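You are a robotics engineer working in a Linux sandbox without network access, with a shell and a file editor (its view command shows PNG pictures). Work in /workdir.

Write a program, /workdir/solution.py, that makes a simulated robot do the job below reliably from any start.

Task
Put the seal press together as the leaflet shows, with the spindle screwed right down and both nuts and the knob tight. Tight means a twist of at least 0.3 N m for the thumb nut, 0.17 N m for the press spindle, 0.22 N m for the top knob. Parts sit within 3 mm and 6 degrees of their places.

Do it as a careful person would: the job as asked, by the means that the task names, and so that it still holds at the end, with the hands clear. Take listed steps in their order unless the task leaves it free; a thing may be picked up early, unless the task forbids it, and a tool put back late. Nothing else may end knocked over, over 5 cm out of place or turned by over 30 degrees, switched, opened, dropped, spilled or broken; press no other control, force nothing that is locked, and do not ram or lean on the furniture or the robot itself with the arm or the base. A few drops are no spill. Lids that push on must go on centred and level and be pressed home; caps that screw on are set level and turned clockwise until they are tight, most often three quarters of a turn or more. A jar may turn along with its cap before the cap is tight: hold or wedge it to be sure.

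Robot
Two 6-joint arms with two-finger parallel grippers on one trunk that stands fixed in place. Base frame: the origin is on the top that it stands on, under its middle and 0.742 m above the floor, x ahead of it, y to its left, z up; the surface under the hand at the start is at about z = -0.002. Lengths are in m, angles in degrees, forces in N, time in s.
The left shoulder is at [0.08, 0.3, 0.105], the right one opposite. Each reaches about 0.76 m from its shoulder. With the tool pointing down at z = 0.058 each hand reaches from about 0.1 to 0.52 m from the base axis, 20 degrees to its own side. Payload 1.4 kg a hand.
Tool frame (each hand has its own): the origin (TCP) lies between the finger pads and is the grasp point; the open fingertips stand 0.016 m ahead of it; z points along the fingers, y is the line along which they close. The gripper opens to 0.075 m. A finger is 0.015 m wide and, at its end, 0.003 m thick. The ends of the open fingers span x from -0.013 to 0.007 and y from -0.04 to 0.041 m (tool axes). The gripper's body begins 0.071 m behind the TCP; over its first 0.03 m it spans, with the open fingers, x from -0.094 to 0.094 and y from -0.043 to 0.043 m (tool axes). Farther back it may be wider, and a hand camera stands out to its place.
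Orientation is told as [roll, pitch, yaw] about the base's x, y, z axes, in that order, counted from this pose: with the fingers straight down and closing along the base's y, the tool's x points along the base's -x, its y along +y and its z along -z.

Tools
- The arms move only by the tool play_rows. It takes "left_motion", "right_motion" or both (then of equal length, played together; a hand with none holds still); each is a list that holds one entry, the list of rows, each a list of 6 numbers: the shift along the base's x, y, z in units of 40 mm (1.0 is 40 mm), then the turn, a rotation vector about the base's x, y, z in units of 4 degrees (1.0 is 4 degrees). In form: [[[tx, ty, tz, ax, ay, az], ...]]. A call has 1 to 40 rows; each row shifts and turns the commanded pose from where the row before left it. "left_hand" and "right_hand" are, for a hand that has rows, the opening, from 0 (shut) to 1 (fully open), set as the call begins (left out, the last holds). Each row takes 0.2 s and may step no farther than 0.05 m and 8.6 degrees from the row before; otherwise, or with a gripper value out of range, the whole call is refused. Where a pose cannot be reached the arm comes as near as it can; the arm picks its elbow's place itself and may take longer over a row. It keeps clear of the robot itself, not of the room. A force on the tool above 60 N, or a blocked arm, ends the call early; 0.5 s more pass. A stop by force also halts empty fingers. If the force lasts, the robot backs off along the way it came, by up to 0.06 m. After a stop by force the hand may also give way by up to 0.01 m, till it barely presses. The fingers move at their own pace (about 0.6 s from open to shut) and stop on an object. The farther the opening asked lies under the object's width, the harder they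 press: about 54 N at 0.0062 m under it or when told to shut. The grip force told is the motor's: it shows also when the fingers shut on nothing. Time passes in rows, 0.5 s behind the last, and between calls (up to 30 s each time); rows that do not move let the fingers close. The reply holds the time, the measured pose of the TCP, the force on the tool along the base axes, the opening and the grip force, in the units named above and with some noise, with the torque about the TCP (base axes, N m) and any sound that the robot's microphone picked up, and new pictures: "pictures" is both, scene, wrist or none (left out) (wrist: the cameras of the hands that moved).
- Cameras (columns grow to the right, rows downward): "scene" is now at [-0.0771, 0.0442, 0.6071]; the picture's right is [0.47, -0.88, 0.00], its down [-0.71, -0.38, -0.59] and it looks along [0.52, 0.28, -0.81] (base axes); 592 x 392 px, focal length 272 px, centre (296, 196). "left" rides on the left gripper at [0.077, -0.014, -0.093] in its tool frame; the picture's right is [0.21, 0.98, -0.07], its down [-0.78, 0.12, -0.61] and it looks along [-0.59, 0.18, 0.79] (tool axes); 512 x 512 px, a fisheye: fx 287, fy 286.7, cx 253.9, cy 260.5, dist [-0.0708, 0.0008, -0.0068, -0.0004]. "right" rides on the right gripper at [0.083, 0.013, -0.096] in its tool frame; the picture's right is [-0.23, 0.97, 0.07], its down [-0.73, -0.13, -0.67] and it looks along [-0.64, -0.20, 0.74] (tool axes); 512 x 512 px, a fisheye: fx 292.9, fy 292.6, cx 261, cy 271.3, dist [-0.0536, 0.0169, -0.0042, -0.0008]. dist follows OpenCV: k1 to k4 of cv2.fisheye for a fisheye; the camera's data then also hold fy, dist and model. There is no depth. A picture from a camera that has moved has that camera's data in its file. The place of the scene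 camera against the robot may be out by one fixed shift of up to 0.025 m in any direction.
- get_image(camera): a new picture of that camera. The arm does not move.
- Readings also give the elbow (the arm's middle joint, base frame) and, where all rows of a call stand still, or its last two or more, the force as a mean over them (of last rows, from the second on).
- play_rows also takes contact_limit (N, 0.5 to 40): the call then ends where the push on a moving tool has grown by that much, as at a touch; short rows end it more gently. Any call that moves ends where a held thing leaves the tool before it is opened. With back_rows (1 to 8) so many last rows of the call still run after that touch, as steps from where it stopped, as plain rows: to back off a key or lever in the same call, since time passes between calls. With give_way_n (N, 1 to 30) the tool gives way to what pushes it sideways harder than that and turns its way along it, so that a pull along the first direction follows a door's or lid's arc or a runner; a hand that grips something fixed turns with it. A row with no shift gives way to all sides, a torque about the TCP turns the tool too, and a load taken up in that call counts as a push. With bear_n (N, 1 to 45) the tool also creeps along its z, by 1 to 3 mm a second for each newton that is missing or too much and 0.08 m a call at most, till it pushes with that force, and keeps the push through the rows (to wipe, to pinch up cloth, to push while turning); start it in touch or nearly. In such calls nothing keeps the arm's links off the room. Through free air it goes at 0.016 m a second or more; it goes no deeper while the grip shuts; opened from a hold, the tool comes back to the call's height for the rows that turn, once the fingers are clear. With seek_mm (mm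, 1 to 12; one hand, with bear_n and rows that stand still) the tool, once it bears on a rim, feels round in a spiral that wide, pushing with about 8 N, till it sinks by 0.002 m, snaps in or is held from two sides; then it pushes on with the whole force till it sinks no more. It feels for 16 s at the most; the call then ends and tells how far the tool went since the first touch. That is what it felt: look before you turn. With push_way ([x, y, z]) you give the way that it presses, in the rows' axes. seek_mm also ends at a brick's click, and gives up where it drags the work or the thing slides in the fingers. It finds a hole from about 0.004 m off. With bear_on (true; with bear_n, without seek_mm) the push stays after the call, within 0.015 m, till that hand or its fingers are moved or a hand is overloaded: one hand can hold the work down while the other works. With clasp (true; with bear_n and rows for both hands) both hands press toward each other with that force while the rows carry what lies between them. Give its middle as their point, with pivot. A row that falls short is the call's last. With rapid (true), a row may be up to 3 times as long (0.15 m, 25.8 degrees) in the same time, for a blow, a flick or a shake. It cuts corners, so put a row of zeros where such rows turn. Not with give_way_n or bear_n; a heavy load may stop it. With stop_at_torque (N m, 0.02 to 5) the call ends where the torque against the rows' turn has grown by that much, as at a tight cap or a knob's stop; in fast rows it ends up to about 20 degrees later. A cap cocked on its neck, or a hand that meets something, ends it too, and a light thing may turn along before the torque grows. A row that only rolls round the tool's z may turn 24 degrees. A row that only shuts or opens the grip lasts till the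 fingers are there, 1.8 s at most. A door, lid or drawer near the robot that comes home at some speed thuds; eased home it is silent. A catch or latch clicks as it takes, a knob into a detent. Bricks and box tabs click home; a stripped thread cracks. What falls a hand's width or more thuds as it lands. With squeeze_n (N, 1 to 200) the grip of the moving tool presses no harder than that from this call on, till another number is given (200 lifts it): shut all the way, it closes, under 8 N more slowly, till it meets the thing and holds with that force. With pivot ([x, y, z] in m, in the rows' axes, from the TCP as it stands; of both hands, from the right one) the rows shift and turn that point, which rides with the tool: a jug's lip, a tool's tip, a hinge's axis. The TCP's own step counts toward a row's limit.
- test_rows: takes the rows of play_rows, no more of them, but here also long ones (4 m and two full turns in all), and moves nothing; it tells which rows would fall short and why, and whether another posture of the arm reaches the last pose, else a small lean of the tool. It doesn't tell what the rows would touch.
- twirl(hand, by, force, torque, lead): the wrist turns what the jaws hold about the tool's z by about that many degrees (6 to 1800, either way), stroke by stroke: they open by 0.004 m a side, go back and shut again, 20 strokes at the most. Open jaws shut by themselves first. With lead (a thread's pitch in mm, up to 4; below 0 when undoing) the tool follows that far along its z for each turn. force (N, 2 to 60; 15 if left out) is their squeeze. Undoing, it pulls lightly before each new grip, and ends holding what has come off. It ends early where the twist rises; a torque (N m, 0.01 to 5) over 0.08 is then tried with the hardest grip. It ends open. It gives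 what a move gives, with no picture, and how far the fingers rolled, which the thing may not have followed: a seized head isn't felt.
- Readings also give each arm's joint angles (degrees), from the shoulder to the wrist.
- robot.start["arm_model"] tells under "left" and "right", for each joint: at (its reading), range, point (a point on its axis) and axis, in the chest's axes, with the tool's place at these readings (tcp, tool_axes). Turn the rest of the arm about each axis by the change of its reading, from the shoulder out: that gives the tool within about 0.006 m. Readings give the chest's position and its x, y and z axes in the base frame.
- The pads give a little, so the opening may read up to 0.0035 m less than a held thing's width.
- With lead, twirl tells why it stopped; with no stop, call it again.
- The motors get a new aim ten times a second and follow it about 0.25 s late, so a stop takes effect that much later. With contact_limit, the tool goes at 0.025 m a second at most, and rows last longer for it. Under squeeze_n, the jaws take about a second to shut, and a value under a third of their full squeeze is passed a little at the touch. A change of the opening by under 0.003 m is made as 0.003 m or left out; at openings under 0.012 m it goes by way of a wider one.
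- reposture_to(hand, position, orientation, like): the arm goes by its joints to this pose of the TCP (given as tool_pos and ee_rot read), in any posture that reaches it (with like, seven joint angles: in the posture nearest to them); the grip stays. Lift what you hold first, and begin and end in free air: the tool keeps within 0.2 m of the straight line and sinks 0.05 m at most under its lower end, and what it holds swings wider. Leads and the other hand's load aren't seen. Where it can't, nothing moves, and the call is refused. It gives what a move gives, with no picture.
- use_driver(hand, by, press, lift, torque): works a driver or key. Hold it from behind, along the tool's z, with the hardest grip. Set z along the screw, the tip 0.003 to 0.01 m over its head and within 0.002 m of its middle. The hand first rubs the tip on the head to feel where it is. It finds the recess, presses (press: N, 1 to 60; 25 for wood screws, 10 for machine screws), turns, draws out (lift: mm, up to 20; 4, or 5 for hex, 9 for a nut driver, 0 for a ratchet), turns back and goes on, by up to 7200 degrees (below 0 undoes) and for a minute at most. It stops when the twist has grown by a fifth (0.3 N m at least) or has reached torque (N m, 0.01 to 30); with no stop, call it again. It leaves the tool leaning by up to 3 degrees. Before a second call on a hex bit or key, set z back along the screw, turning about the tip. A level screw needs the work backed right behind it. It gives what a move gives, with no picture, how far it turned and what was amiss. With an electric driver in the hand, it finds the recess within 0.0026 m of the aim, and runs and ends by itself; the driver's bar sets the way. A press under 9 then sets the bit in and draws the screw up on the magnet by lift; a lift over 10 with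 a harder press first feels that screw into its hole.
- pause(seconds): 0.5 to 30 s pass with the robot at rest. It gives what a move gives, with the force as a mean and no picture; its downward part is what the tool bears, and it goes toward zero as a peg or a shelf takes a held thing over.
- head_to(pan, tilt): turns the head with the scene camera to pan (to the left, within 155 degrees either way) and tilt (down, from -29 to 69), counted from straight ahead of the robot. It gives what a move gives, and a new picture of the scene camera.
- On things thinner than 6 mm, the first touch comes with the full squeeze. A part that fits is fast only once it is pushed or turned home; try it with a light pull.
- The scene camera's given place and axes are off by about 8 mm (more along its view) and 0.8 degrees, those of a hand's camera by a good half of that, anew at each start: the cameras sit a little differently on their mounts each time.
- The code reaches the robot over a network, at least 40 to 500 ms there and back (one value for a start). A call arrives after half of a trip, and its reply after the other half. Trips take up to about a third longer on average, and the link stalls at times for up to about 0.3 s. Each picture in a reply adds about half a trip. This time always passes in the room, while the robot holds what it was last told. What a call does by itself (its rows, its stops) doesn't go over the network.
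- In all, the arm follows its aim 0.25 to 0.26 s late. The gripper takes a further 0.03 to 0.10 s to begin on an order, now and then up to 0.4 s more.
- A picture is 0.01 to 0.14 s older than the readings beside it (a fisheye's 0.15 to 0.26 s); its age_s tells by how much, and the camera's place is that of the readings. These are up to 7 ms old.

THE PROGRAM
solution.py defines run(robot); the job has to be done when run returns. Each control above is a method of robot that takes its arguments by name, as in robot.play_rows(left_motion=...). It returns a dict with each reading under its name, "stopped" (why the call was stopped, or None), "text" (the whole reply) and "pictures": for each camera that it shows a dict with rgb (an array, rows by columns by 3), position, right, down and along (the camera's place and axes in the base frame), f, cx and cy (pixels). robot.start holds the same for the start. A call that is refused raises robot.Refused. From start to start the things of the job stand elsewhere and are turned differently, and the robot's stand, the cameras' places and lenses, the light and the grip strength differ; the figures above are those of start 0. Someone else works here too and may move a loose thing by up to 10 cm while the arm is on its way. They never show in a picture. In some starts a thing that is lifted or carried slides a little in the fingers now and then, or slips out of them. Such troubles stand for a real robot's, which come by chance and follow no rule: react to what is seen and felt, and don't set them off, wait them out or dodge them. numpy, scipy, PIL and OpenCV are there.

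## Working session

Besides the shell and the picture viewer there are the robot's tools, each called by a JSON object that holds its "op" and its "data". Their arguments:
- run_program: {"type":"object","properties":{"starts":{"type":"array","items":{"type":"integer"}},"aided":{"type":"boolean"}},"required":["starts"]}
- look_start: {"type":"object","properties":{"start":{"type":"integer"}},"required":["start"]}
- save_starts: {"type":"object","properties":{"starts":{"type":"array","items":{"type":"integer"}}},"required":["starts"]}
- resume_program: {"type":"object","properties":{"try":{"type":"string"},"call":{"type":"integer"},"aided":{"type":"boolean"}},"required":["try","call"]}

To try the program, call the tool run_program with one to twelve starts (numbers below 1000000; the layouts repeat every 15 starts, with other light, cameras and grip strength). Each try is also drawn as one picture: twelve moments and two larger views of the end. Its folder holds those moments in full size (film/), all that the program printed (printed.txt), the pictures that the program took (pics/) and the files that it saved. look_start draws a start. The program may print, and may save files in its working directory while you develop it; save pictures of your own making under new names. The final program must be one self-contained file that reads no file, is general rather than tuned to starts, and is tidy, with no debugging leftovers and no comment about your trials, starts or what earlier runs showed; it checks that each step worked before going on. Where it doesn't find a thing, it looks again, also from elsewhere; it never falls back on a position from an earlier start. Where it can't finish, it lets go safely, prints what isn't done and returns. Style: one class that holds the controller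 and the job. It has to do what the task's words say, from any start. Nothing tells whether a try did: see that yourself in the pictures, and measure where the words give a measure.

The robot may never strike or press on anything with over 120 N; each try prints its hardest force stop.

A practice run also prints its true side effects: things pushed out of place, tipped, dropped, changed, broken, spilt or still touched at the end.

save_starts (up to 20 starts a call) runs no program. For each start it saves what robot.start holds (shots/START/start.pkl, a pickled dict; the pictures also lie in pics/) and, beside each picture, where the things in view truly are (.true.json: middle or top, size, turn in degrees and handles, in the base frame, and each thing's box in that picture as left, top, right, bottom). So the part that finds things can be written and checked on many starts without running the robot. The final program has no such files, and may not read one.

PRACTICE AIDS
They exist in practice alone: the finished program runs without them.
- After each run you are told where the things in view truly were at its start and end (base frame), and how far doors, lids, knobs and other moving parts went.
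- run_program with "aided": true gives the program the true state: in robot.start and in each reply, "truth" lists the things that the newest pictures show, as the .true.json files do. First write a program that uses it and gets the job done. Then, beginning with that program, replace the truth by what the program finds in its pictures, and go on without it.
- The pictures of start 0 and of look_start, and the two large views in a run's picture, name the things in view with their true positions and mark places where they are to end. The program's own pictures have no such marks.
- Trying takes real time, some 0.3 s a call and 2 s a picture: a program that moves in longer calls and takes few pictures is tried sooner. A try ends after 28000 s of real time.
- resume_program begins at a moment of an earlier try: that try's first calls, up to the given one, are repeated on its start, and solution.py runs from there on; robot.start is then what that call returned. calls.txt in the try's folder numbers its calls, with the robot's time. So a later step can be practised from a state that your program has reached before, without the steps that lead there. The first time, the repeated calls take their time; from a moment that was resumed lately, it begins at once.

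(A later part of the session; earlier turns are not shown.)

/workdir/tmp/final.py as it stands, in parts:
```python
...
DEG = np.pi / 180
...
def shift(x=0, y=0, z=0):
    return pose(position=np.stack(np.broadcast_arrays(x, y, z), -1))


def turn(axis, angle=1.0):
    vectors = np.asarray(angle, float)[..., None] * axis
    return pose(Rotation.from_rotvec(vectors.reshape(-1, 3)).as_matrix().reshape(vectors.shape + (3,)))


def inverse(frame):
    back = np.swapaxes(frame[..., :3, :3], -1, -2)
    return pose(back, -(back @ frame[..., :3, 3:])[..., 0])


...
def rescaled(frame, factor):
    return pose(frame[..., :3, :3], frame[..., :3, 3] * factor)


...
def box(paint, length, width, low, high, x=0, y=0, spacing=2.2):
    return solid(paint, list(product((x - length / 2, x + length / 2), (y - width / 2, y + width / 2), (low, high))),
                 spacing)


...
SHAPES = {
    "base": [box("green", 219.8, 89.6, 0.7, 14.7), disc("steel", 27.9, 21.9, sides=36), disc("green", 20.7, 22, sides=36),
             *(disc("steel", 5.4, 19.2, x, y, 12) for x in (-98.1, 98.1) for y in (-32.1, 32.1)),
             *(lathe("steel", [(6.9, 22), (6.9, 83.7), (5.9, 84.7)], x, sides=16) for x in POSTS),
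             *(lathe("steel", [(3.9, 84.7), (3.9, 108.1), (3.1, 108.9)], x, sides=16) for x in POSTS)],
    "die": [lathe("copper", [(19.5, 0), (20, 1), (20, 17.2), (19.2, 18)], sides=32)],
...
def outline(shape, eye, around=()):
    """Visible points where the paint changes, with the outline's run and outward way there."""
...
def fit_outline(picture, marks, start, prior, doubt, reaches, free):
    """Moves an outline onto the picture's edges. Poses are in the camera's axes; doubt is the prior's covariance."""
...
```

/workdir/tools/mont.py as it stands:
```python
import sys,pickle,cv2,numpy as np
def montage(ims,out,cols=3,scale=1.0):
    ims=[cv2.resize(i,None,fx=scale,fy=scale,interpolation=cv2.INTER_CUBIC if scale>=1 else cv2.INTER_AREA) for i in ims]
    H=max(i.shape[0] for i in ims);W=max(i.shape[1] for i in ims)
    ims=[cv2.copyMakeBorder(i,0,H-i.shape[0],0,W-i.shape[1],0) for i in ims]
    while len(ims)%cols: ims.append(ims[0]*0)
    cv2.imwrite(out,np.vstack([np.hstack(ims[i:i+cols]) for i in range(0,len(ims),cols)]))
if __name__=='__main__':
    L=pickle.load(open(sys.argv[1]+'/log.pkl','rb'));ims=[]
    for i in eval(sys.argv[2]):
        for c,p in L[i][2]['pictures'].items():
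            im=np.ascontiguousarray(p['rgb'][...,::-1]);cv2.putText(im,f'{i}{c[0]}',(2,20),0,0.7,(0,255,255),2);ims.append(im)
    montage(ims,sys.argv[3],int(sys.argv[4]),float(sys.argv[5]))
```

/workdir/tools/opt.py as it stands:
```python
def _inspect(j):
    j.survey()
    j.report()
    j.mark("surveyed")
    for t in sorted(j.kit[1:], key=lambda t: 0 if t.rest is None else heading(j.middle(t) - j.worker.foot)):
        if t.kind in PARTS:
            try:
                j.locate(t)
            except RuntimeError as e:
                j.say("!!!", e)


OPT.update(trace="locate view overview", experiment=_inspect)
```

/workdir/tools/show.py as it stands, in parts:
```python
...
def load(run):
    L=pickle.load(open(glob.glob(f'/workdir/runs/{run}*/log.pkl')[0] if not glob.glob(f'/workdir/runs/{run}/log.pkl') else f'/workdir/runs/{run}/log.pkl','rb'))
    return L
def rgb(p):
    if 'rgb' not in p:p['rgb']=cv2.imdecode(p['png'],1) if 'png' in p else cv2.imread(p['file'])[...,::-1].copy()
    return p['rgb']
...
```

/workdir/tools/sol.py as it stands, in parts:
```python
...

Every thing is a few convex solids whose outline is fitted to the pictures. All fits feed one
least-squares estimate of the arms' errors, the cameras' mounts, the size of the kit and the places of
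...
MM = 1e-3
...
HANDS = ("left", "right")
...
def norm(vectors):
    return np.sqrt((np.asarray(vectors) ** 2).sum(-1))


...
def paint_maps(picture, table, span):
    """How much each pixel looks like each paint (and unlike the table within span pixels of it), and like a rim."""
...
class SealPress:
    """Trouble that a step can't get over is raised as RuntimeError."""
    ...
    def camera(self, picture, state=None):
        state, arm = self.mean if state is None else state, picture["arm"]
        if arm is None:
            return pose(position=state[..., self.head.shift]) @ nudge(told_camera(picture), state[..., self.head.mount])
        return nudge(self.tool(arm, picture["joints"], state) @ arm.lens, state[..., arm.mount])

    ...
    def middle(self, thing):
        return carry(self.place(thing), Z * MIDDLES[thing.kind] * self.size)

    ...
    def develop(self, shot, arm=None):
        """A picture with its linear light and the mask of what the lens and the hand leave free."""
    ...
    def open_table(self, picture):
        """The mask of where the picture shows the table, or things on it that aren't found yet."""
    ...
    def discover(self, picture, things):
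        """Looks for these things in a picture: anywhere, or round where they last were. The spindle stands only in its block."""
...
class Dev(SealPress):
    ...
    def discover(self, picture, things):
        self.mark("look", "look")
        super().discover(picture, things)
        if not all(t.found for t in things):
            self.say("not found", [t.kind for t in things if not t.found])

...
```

```bash
cd /workdir && grep -E "spindle" runs/017_start26/dev.txt | cut -c1-150 | sed -n 1,45p; cd tools && python3 show.py 017_start26 "[21,23,27,29,37,43]" 1 - 3 1
```

```text
[3 6s] see cand spindle face 90 m 0.26 sc 0.75 col 0.61 sh 1.00 len 48 [570. -145. 14.]
[3 6s] see cand spindle face 90 m 0.14 sc 0.63 col 0.57 sh 1.00 len 60 [654. -135. 14.]
[3 6s] see cand spindle face 90 m 0.07 sc 0.51 col 0.56 sh 1.00 len 47 [543. -137. 14.]
[3 6s] see cand spindle face 90 m 0.13 sc 0.60 col 0.58 sh 1.00 len 59 [625. -159. 14.]
[3 6s] see cand spindle face 90 m 0.00 sc 0.49 col 0.45 sh 0.87 len 52 [544. -97. 14.]
[3 6s] FOUND spindle True face 90 sc 0.75 col 0.61 len 48 chi 0 [606. -143. 14.] err [2.5 -2.2 -2.2] true [0.596 -0.141 0.016] yaw 15.0 tilt 90
[15 37s]  see spindle OK sc 0.52 sh 1.00 len 141 d 0.25 chi 8 [0.2 -11.5 3.1 -17.3 -0.6 0.1] err [4.5 -0.1 -1.] true [0.596 -0.141 0.016] yaw 15.0 til
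[17 41s]  see spindle OK sc 0.51 sh 1.00 len 145 d 0.22 chi 2 [-2.7 -2.1 0.3 -3.4 3.3 -0.1] err [4.1 -1.7 -0.3] true [0.596 -0.141 0.016] yaw 15.0 til
[19 46s]  see spindle OK sc 0.58 sh 0.84 len 191 d 0.16 chi 0 [0.3 -0.2 -0.5 -0.2 -0.9 -0.2] err [3.9 -1.3 -0.2] true [0.596 -0.141 0.016] yaw 15.0 ti
[19 46s] > locate spindle
[21 52s]  not found ['bridge' 'spindle']
[23 56s]  not found ['bridge' 'spindle']
[25 63s]  see cand spindle face 90 m 0.07 sc 0.50 col 0.57 sh 1.00 len 48 [539. -133. 17.]
[25 63s]  see cand spindle face 90 m 0.21 sc 0.71 col 0.58 sh 1.00 len 61 [621. -155. 17.]
[25 63s]  see cand spindle face 90 m 0.31 sc 0.80 col 0.62 sh 1.00 len 47 [565. -136. 17.]
[25 63s]  see cand spindle face 90 m 0.10 sc 0.58 col 0.52 sh 1.00 len 58 [651. -136. 17.]
[25 63s]  see cand spindle face 90 m 0.00 sc 0.47 col 0.44 sh 0.86 len 52 [540. -93. 17.]
[25 63s]  see cand spindle face 90 m 0.00 sc 0.45 col 0.53 sh 0.86 len 54 [577. -79. 17.]
[25 63s]  FOUND spindle True face 90 sc 0.80 col 0.62 len 47 chi 0 [605. -141. 17.] err [0.8 0.4 0.5] true [0.596 -0.141 0.016] yaw 15.0 tilt 90
[27 69s]  not found ['spindle']
[29 76s]  not found ['spindle']
[31 82s]  see cand spindle face 90 m 0.12 sc 0.65 col 0.44 sh 1.00 len 112 [542. -134. 16.]
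[31 82s]  see cand spindle face 90 m 0.14 sc 0.60 col 0.63 sh 1.00 len 125 [571. -151. 16.]
[31 82s]  FOUND spindle True face 90 sc 0.60 col 0.63 len 125 chi 0 [605. -141. 16.] err [1.6 -1.6 0.3] true [0.596 -0.141 0.016] yaw 15.0 tilt 90
[33 89s]  not found ['spindle']
[35 96s]  see cand spindle face 90 m 0.12 sc 0.68 col 0.38 sh 1.00 len 100 [539. -133. 17.]
[35 96s]  FOUND spindle True face 90 sc 0.68 col 0.38 len 100 chi 1 [601. -140. 17.] err [-2.9 1. 0.8] true [0.596 -0.141 0.016] yaw 15.0 tilt 90
[37 102s]  not found ['spindle']
[39 109s]  not found ['spindle']
[41 116s]  see cand spindle face 90 m 0.34 sc 0.82 col 0.61 sh 1.00 len 52 [567. -151. 16.]
[41 116s]  see cand spindle face 90 m 0.11 sc 0.58 col 0.53 sh 1.00 len 66 [649. -129. 16.]
[41 116s]  see cand spindle face 90 m 0.31 sc 0.83 col 0.54 sh 1.00 len 51 [539. -129. 16.]
[41 116s]  see cand spindle face 90 m 0.15 sc 0.61 col 0.65 sh 1.00 len 66 [621. -151. 16.]
[41 116s]  FOUND spindle True face 90 sc 0.82 col 0.61 len 52 chi 1 [604. -141. 16.] err [0.3 0.1 0.3] true [0.596 -0.141 0.016] yaw 15.0 tilt 90
[43 122s]  not found ['spindle']
[45 128s]  not found ['spindle']
[47 135s]  not found ['spindle']
[49 145s]  not found ['spindle']
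[51 151s]  see cand spindle face 90 m 0.14 sc 0.58 col 0.68 sh 1.00 len 60 [631. -144. 16.]
[51 151s]  see cand spindle face 90 m 0.25 sc 0.78 col 0.54 sh 1.00 len 47 [545. -144. 16.]
[51 151s]  see cand spindle face 90 m 0.28 sc 0.79 col 0.56 sh 1.00 len 46 [570. -130. 16.]
[51 151s]  see cand spindle face 90 m 0.08 sc 0.54 col 0.54 sh 1.00 len 58 [654. -142. 16.]
[51 151s]  FOUND spindle True face 90 sc 0.79 col 0.56 len 46 chi 0 [604. -141. 16.] err [0.2 0. 0.3] true [0.596 -0.141 0.016] yaw 15.0 tilt 90
[53 156s]  not found ['spindle']
[55 163s]  not found ['spindle']
```

View /workdir/tmp/a.png

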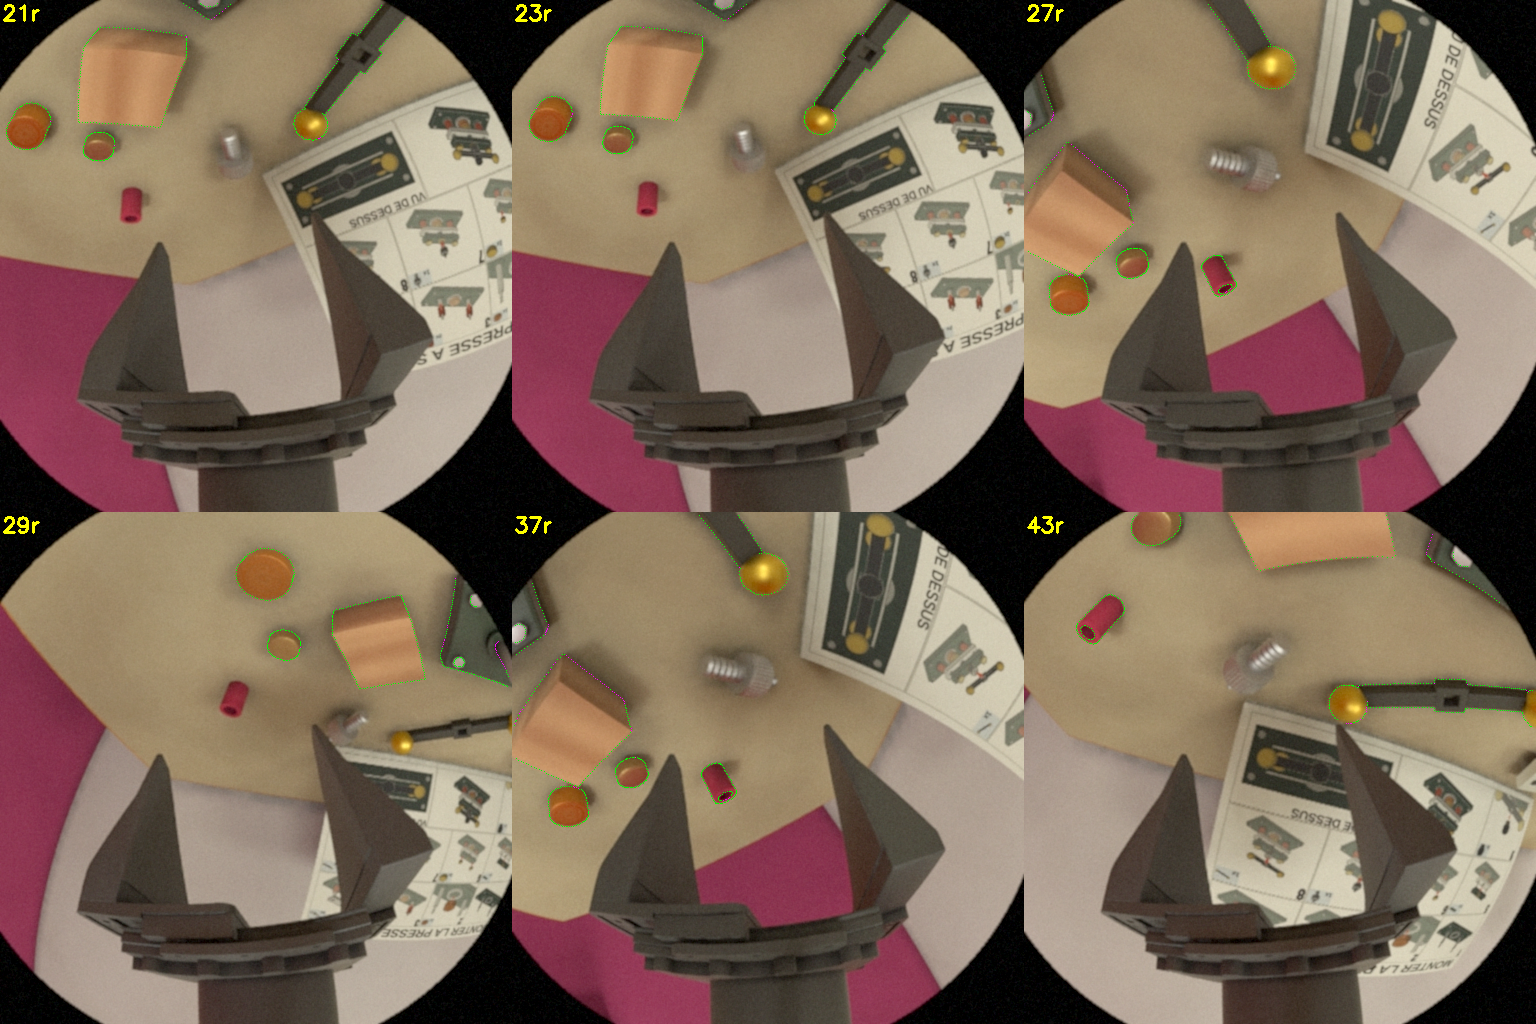

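```bash
cd /workdir/tools && cat > rp.py <<'E'
# replay helper: state before a discover + picture
from sol import *
import sol
from show import load,rgb
from mont import montage
_L={}
def at(run,n,cls=Dev):
    if run not in _L:_L.clear();_L[run]=load(run)
    L=_L[run]
    j=cls.__new__(cls);j.__dict__.update(pickle.load(open(glob.glob(f'/workdir/runs/{run}/look_{n:04d}_*.pkl')[0],'rb'))[1])
    j.reply=dict(L[n][2]);j.reply['fits']=[]
    c=list(j.reply['pictures'])[0];rgb(j.reply['pictures'][c])
    p=j.develop(j.reply['pictures'][c],None if c=='scene' else j.arms[HANDS.index(c)])
    return j,p
def looks(run):return sorted(int(f.split('_')[-2]) for f in glob.glob(f'/workdir/runs/{run}/look_*.pkl'))
E
cat > h1.py <<'E'
from rp import *
ims=[]
for run,n in eval(sys.argv[1]):
    j,p=at(run,n);t=[t for t in j.kit if t.kind==sys.argv[2] and not t.found][0]
    eye=j.camera(p);print(run,n,'eye z',eye[2,3].round(3),'dist',t.rest is not None and norm(j.middle(t)-eye[:3,3]).round(3))
    J=j.judge
    def judge(kind,pic,*a):
        m,pl,f=SealPress.judge(j,kind,pic,*a);print('  ',round(m,2),f and (round(f.score,2),round(getattr(f,'colour',-1),2),round(f.shown,2)),(pl[:3,3]/MM).round());return m,pl,f
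    j.judge=judge
    free=j.open_table(p);maps=paint_maps(p,free,0.08*p['f']/eye[2,3])
    j.discover(p,[t])
    ims+=[np.ascontiguousarray(p['rgb'][...,::-1]*(0.4+.6*free[...,None])).astype(np.uint8),cv2.cvtColor((255*maps[sys.argv[3]]*free).astype(np.uint8),8)]
montage(ims,'/workdir/tmp/a.png',4)
E
python3 h1.py "[('017_start26',n) for n in (21,27,43)]+[('017_start16',42)]" spindle steel
```

```text
017_start26 21 eye z 0.186 dist 0.275
   0.0 (np.float64(0.32), np.float32(0.34), np.float64(1.0)) [ 623. -124.   17.]
   0.0 (np.float64(0.3), np.float32(0.26), np.float64(1.0)) [ 545. -156.   17.]
   0.0 (np.float64(0.17), np.float32(0.36), np.float64(1.0)) [ 523. -173.   17.]
   0.0 (np.float64(0.19), np.float32(0.56), np.float64(1.0)) [ 597. -131.   17.]
   0.0 (np.float64(0.32), np.float32(0.22), np.float64(1.0)) [ 570. -146.   17.]
   0.0 (np.float64(0.29), np.float32(0.37), np.float64(1.0)) [ 654. -134.   17.]
   0.0 (np.float64(0.15), np.float32(0.26), np.float64(1.0)) [ 586. -206.   17.]
   0.0 (np.float64(0.15), np.float32(0.08), np.float64(1.0)) [ 598. -122.   17.]
[0 52s] not found ['spindle']
017_start26 27 eye z 0.167 dist 0.214
   0.0 (np.float64(0.38), np.float32(0.61), np.float64(1.0)) [ 566. -142.   16.]
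   0.0 (np.float64(0.34), np.float32(0.55), np.float64(1.0)) [ 650. -130.   16.]
   0.0 (np.float64(0.29), np.float32(0.64), np.float64(1.0)) [ 626. -150.   16.]
   0.0 (np.float64(0.26), np.float32(0.52), np.float64(1.0)) [ 542. -138.   16.]
   0.0 (np.float64(0.2), np.float32(0.38), np.float64(0.88)) [544. -93.  16.]
   0.0 (np.float64(0.12), np.float32(0.18), np.float64(1.0)) [ 576. -171.   16.]
   0.0 (np.float64(0.17), np.float32(0.35), np.float64(1.0)) [ 530. -190.   16.]
   0.0 (np.float64(0.17), np.float32(0.19), np.float64(1.0)) [ 590. -130.   16.]
[0 69s] not found ['spindle']
017_start26 43 eye z 0.156 dist 0.209
   0.0 (np.float64(0.39), np.float32(0.56), np.float64(1.0)) [ 571. -151.   16.]
   0.0 (np.float64(0.35), np.float32(0.47), np.float64(1.0)) [ 653. -129.   16.]
   0.0 (np.float64(0.29), np.float32(0.48), np.float64(1.0)) [ 635. -156.   16.]
   0.0 (np.float64(0.39), np.float32(0.55), np.float64(1.0)) [ 549. -156.   16.]
   0.0 (np.float64(0.19), np.float32(0.27), np.float64(0.89)) [ 562. -102.   16.]
   0.0 (np.float64(0.13), np.float32(0.44), np.float64(1.0)) [ 574. -186.   16.]
   0.0 (np.float64(0.21), np.float32(0.28), np.float64(0.87)) [572. -89.  16.]
   0.0 (np.float64(0.17), np.float32(0.34), np.float64(1.0)) [ 604. -167.   16.]
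[0 122s] not found ['spindle']
017_start16 42 eye z 0.176 dist 0.193
   0.0 (np.float64(0.28), np.float32(0.37), np.float64(1.0)) [ 555. -271.    5.]
   0.0 (np.float64(0.42), np.float32(0.57), np.float64(1.0)) [548. -91.  16.]
   0.0 (np.float64(0.4), np.float32(0.55), np.float64(1.0)) [ 468. -125.   16.]
   0.0 (np.float64(0.34), np.float32(0.51), np.float64(1.0)) [ 494. -118.   16.]
   0.0 (np.float64(0.41), np.float32(0.55), np.float64(1.0)) [570. -74.  16.]
   0 (np.float64(0.4), -1, np.float64(0.57)) [ 528. -207.   16.]
   0 (np.float64(0.28), -1, np.float64(0.52)) [ 608. -241.   16.]
   0 (np.float64(0.26), -1, np.float64(0.59)) [ 584. -233.   16.]
   0 (np.float64(0.3), -1, np.float64(0.58)) [ 504. -199.   16.]
[0 124s] not found ['spindle']
```

View /workdir/tmp/a.png

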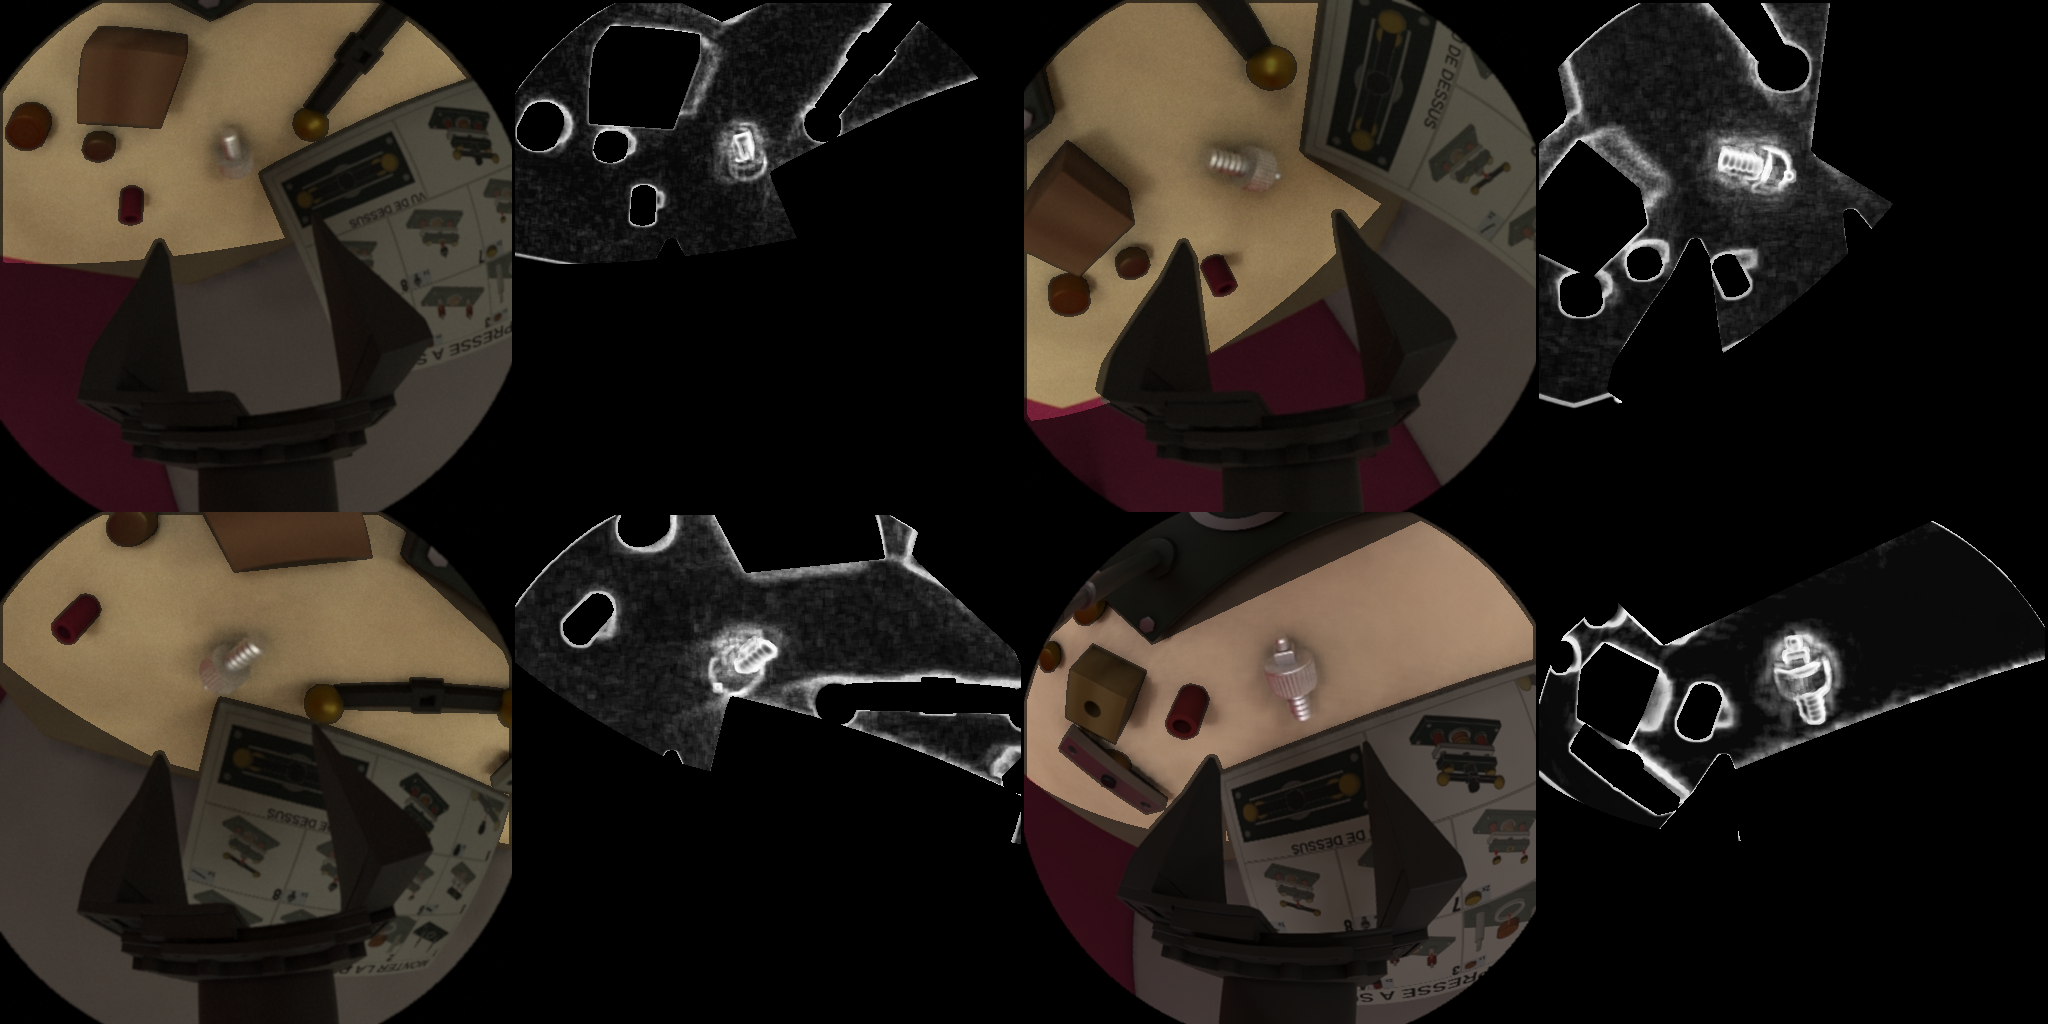

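```bash
cd /workdir/tools && cat > h2.py <<'E'
# collect wrist views of the spindle with its true pose
from rp import *
D=[]
for run in sorted(r.split('/')[-1] for r in glob.glob('/workdir/runs/017_*')):
    for n in looks(run):
        j,p=at(run,n)
        T=[t for t in j.reply.get('truth') or [] if t['name']=='press spindle']
        if not T:continue
        t=T[0];eye=j.camera(p);d=norm(t['centre']-eye[:3,3])
        if p['arm'] and d>0.3:continue
        D.append((run,n,t,d,bool(p['arm'])))
        print(run,n,t['centre'],t['yaw'],t['tilt'],round(d,2),{k:v for k,v in t.items() if k not in('centre','yaw','tilt','name','size','box')} if n==3 else '')
pickle.dump(D,open('/workdir/tmp/sp.pkl','wb'))
E
python3 h2.py | awk '$2==3 || 1' | cut -c1-260 | awk '{k=$1; if(k!=last){print; last=k} else c[k]=c[k]" "$2} END{for(k in c) print k,c[k]}'
```

```text
017_start15 3 [0.186, 0.02, 0.034] -139.0 0 0.64 {'foot_top_z': [0.003, 0.064]}
017_start16 3 [0.519, -0.103, 0.016] -153.0 90 0.83 {'foot_top_z': [-0.001, 0.033]}
017_start17 3 [0.274, -0.291, 0.006] 162.0 90 0.75 {'foot_top_z': [-0.009, 0.022]}
017_start18 3 [0.326, -0.385, 0.013] 143.0 90 0.81 {'foot_top_z': [-0.003, 0.03]}
017_start20 3 [0.446, -0.263, 0.033] 62.0 0 0.81 {'foot_top_z': [0.0, 0.066]}
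017_start21 3 [0.325, -0.035, 0.03] -30.0 0 0.7 {'foot_top_z': [-0.002, 0.062]}
017_start22 3 [0.536, -0.175, 0.014] -16.0 90 0.86 {'foot_top_z': [-0.003, 0.03]}
017_start23 3 [0.487, -0.093, 0.027] 66.0 0 0.82 {'foot_top_z': [-0.004, 0.058]}
017_start24 3 [0.395, 0.113, 0.008] 157.0 90 0.76 {'foot_top_z': [-0.008, 0.024]}
017_start25 3 [0.316, 0.027, 0.034] -170.0 0 0.69 {'foot_top_z': [0.001, 0.068]}
017_start26 3 [0.596, -0.141, 0.016] 15.0 90 0.89 {'foot_top_z': [-0.001, 0.033]}
017_start27 3 [0.509, -0.401, 0.011] -83.0 90 0.92 {'foot_top_z': [-0.006, 0.029]}
017_start20  17 25 27 29 31 33 35 37
017_start21  17 21 23 25 27 29 31 33
017_start22  15 17 19 21 25 29
017_start23  17 21 25 27 29 31 33 35 37 39
017_start24  16 28 32 34 36 38
017_start15  16 22 24 26 28 30 32 34
017_start25  17 21 25 29
017_start16  16 22 24 28 30 32 36 38 40 42 48 52 54 56 68 70
017_start26  15 17 19 21 23 25 27 33 37 41 43 51 53 63
017_start17  15 17 19 21 23 25 27 29
017_start27  15 19 21 23 25 27 29
017_start18  17 19 21 23 25 27 29 33
```

```bash
cd /workdir/tools && cat > h3.py <<'E'
from rp import *
D=pickle.load(open('/workdir/tmp/sp.pkl','rb'));S=[];ims=[]
for run,n,t,d,w in D:
    if not w or d>.27:continue
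    j,p=at(run,n)
    P=shift(*t['centre'])@turn(Z,t['yaw']*DEG)@turn(Y,t['tilt']*DEG)@shift(z=-.0334*j.size)
    if t['tilt']>45:P[2,3]=j.mean[j.table_slot][0]+.0158*j.size
    F=rescaled(inverse(j.camera(p))@P,1/j.size)
    for o in j.kit:
        if o.kind=='spindle':o.found=False
    free=j.open_table(p) if t['tilt']>45 else p['free']
    around=[] if t['tilt']>45 else [box('wood',60,60,-5.5,29.8)]
    doubt=np.diag(np.square([3*MM]*3+[2*DEG]*3))
    f=fit_outline(p,outline(SHAPES['spindle'],inverse(F)[:3,3],around),F,F,doubt,(6,4,3,2),free)
    if f is None or f.shown<.7:continue
    q={k:v for k,v in p.items() if k not in('arm','light','lit')};q['free']=free
    S.append((run,n,t['tilt'],q,f.frame,around))
    c=f.pixels.mean(0);r=max(40,np.ptp(f.pixels,axis=0).max()*.65);M=np.array([[128/r,0,128-c[0]*128/r],[0,128/r,128-c[1]*128/r]])
    im=cv2.warpAffine(np.ascontiguousarray(p['rgb'][...,::-1]),M,(256,256),flags=cv2.INTER_CUBIC)
    for uv,s in zip(f.pixels@M[:,:2].T+M[:,2],f.support/f.length):cv2.circle(im,tuple(int(v) for v in uv.round()),0,(0,255,0) if s>.5 else (255,0,0),-1)
    cv2.putText(im,f'{len(S)-1} {run[-2:]}/{n} {f.score:.2f}',(2,14),0,.5,(0,0,0),1)
    if t['tilt']>45:ims.append(im)
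pickle.dump(S,open('/workdir/tmp/sp2.pkl','wb'));print(len(S),len(ims))
montage(ims[:35],'/workdir/tmp/a.png',7)
E
python3 h3.py
```

```text
51 32
```

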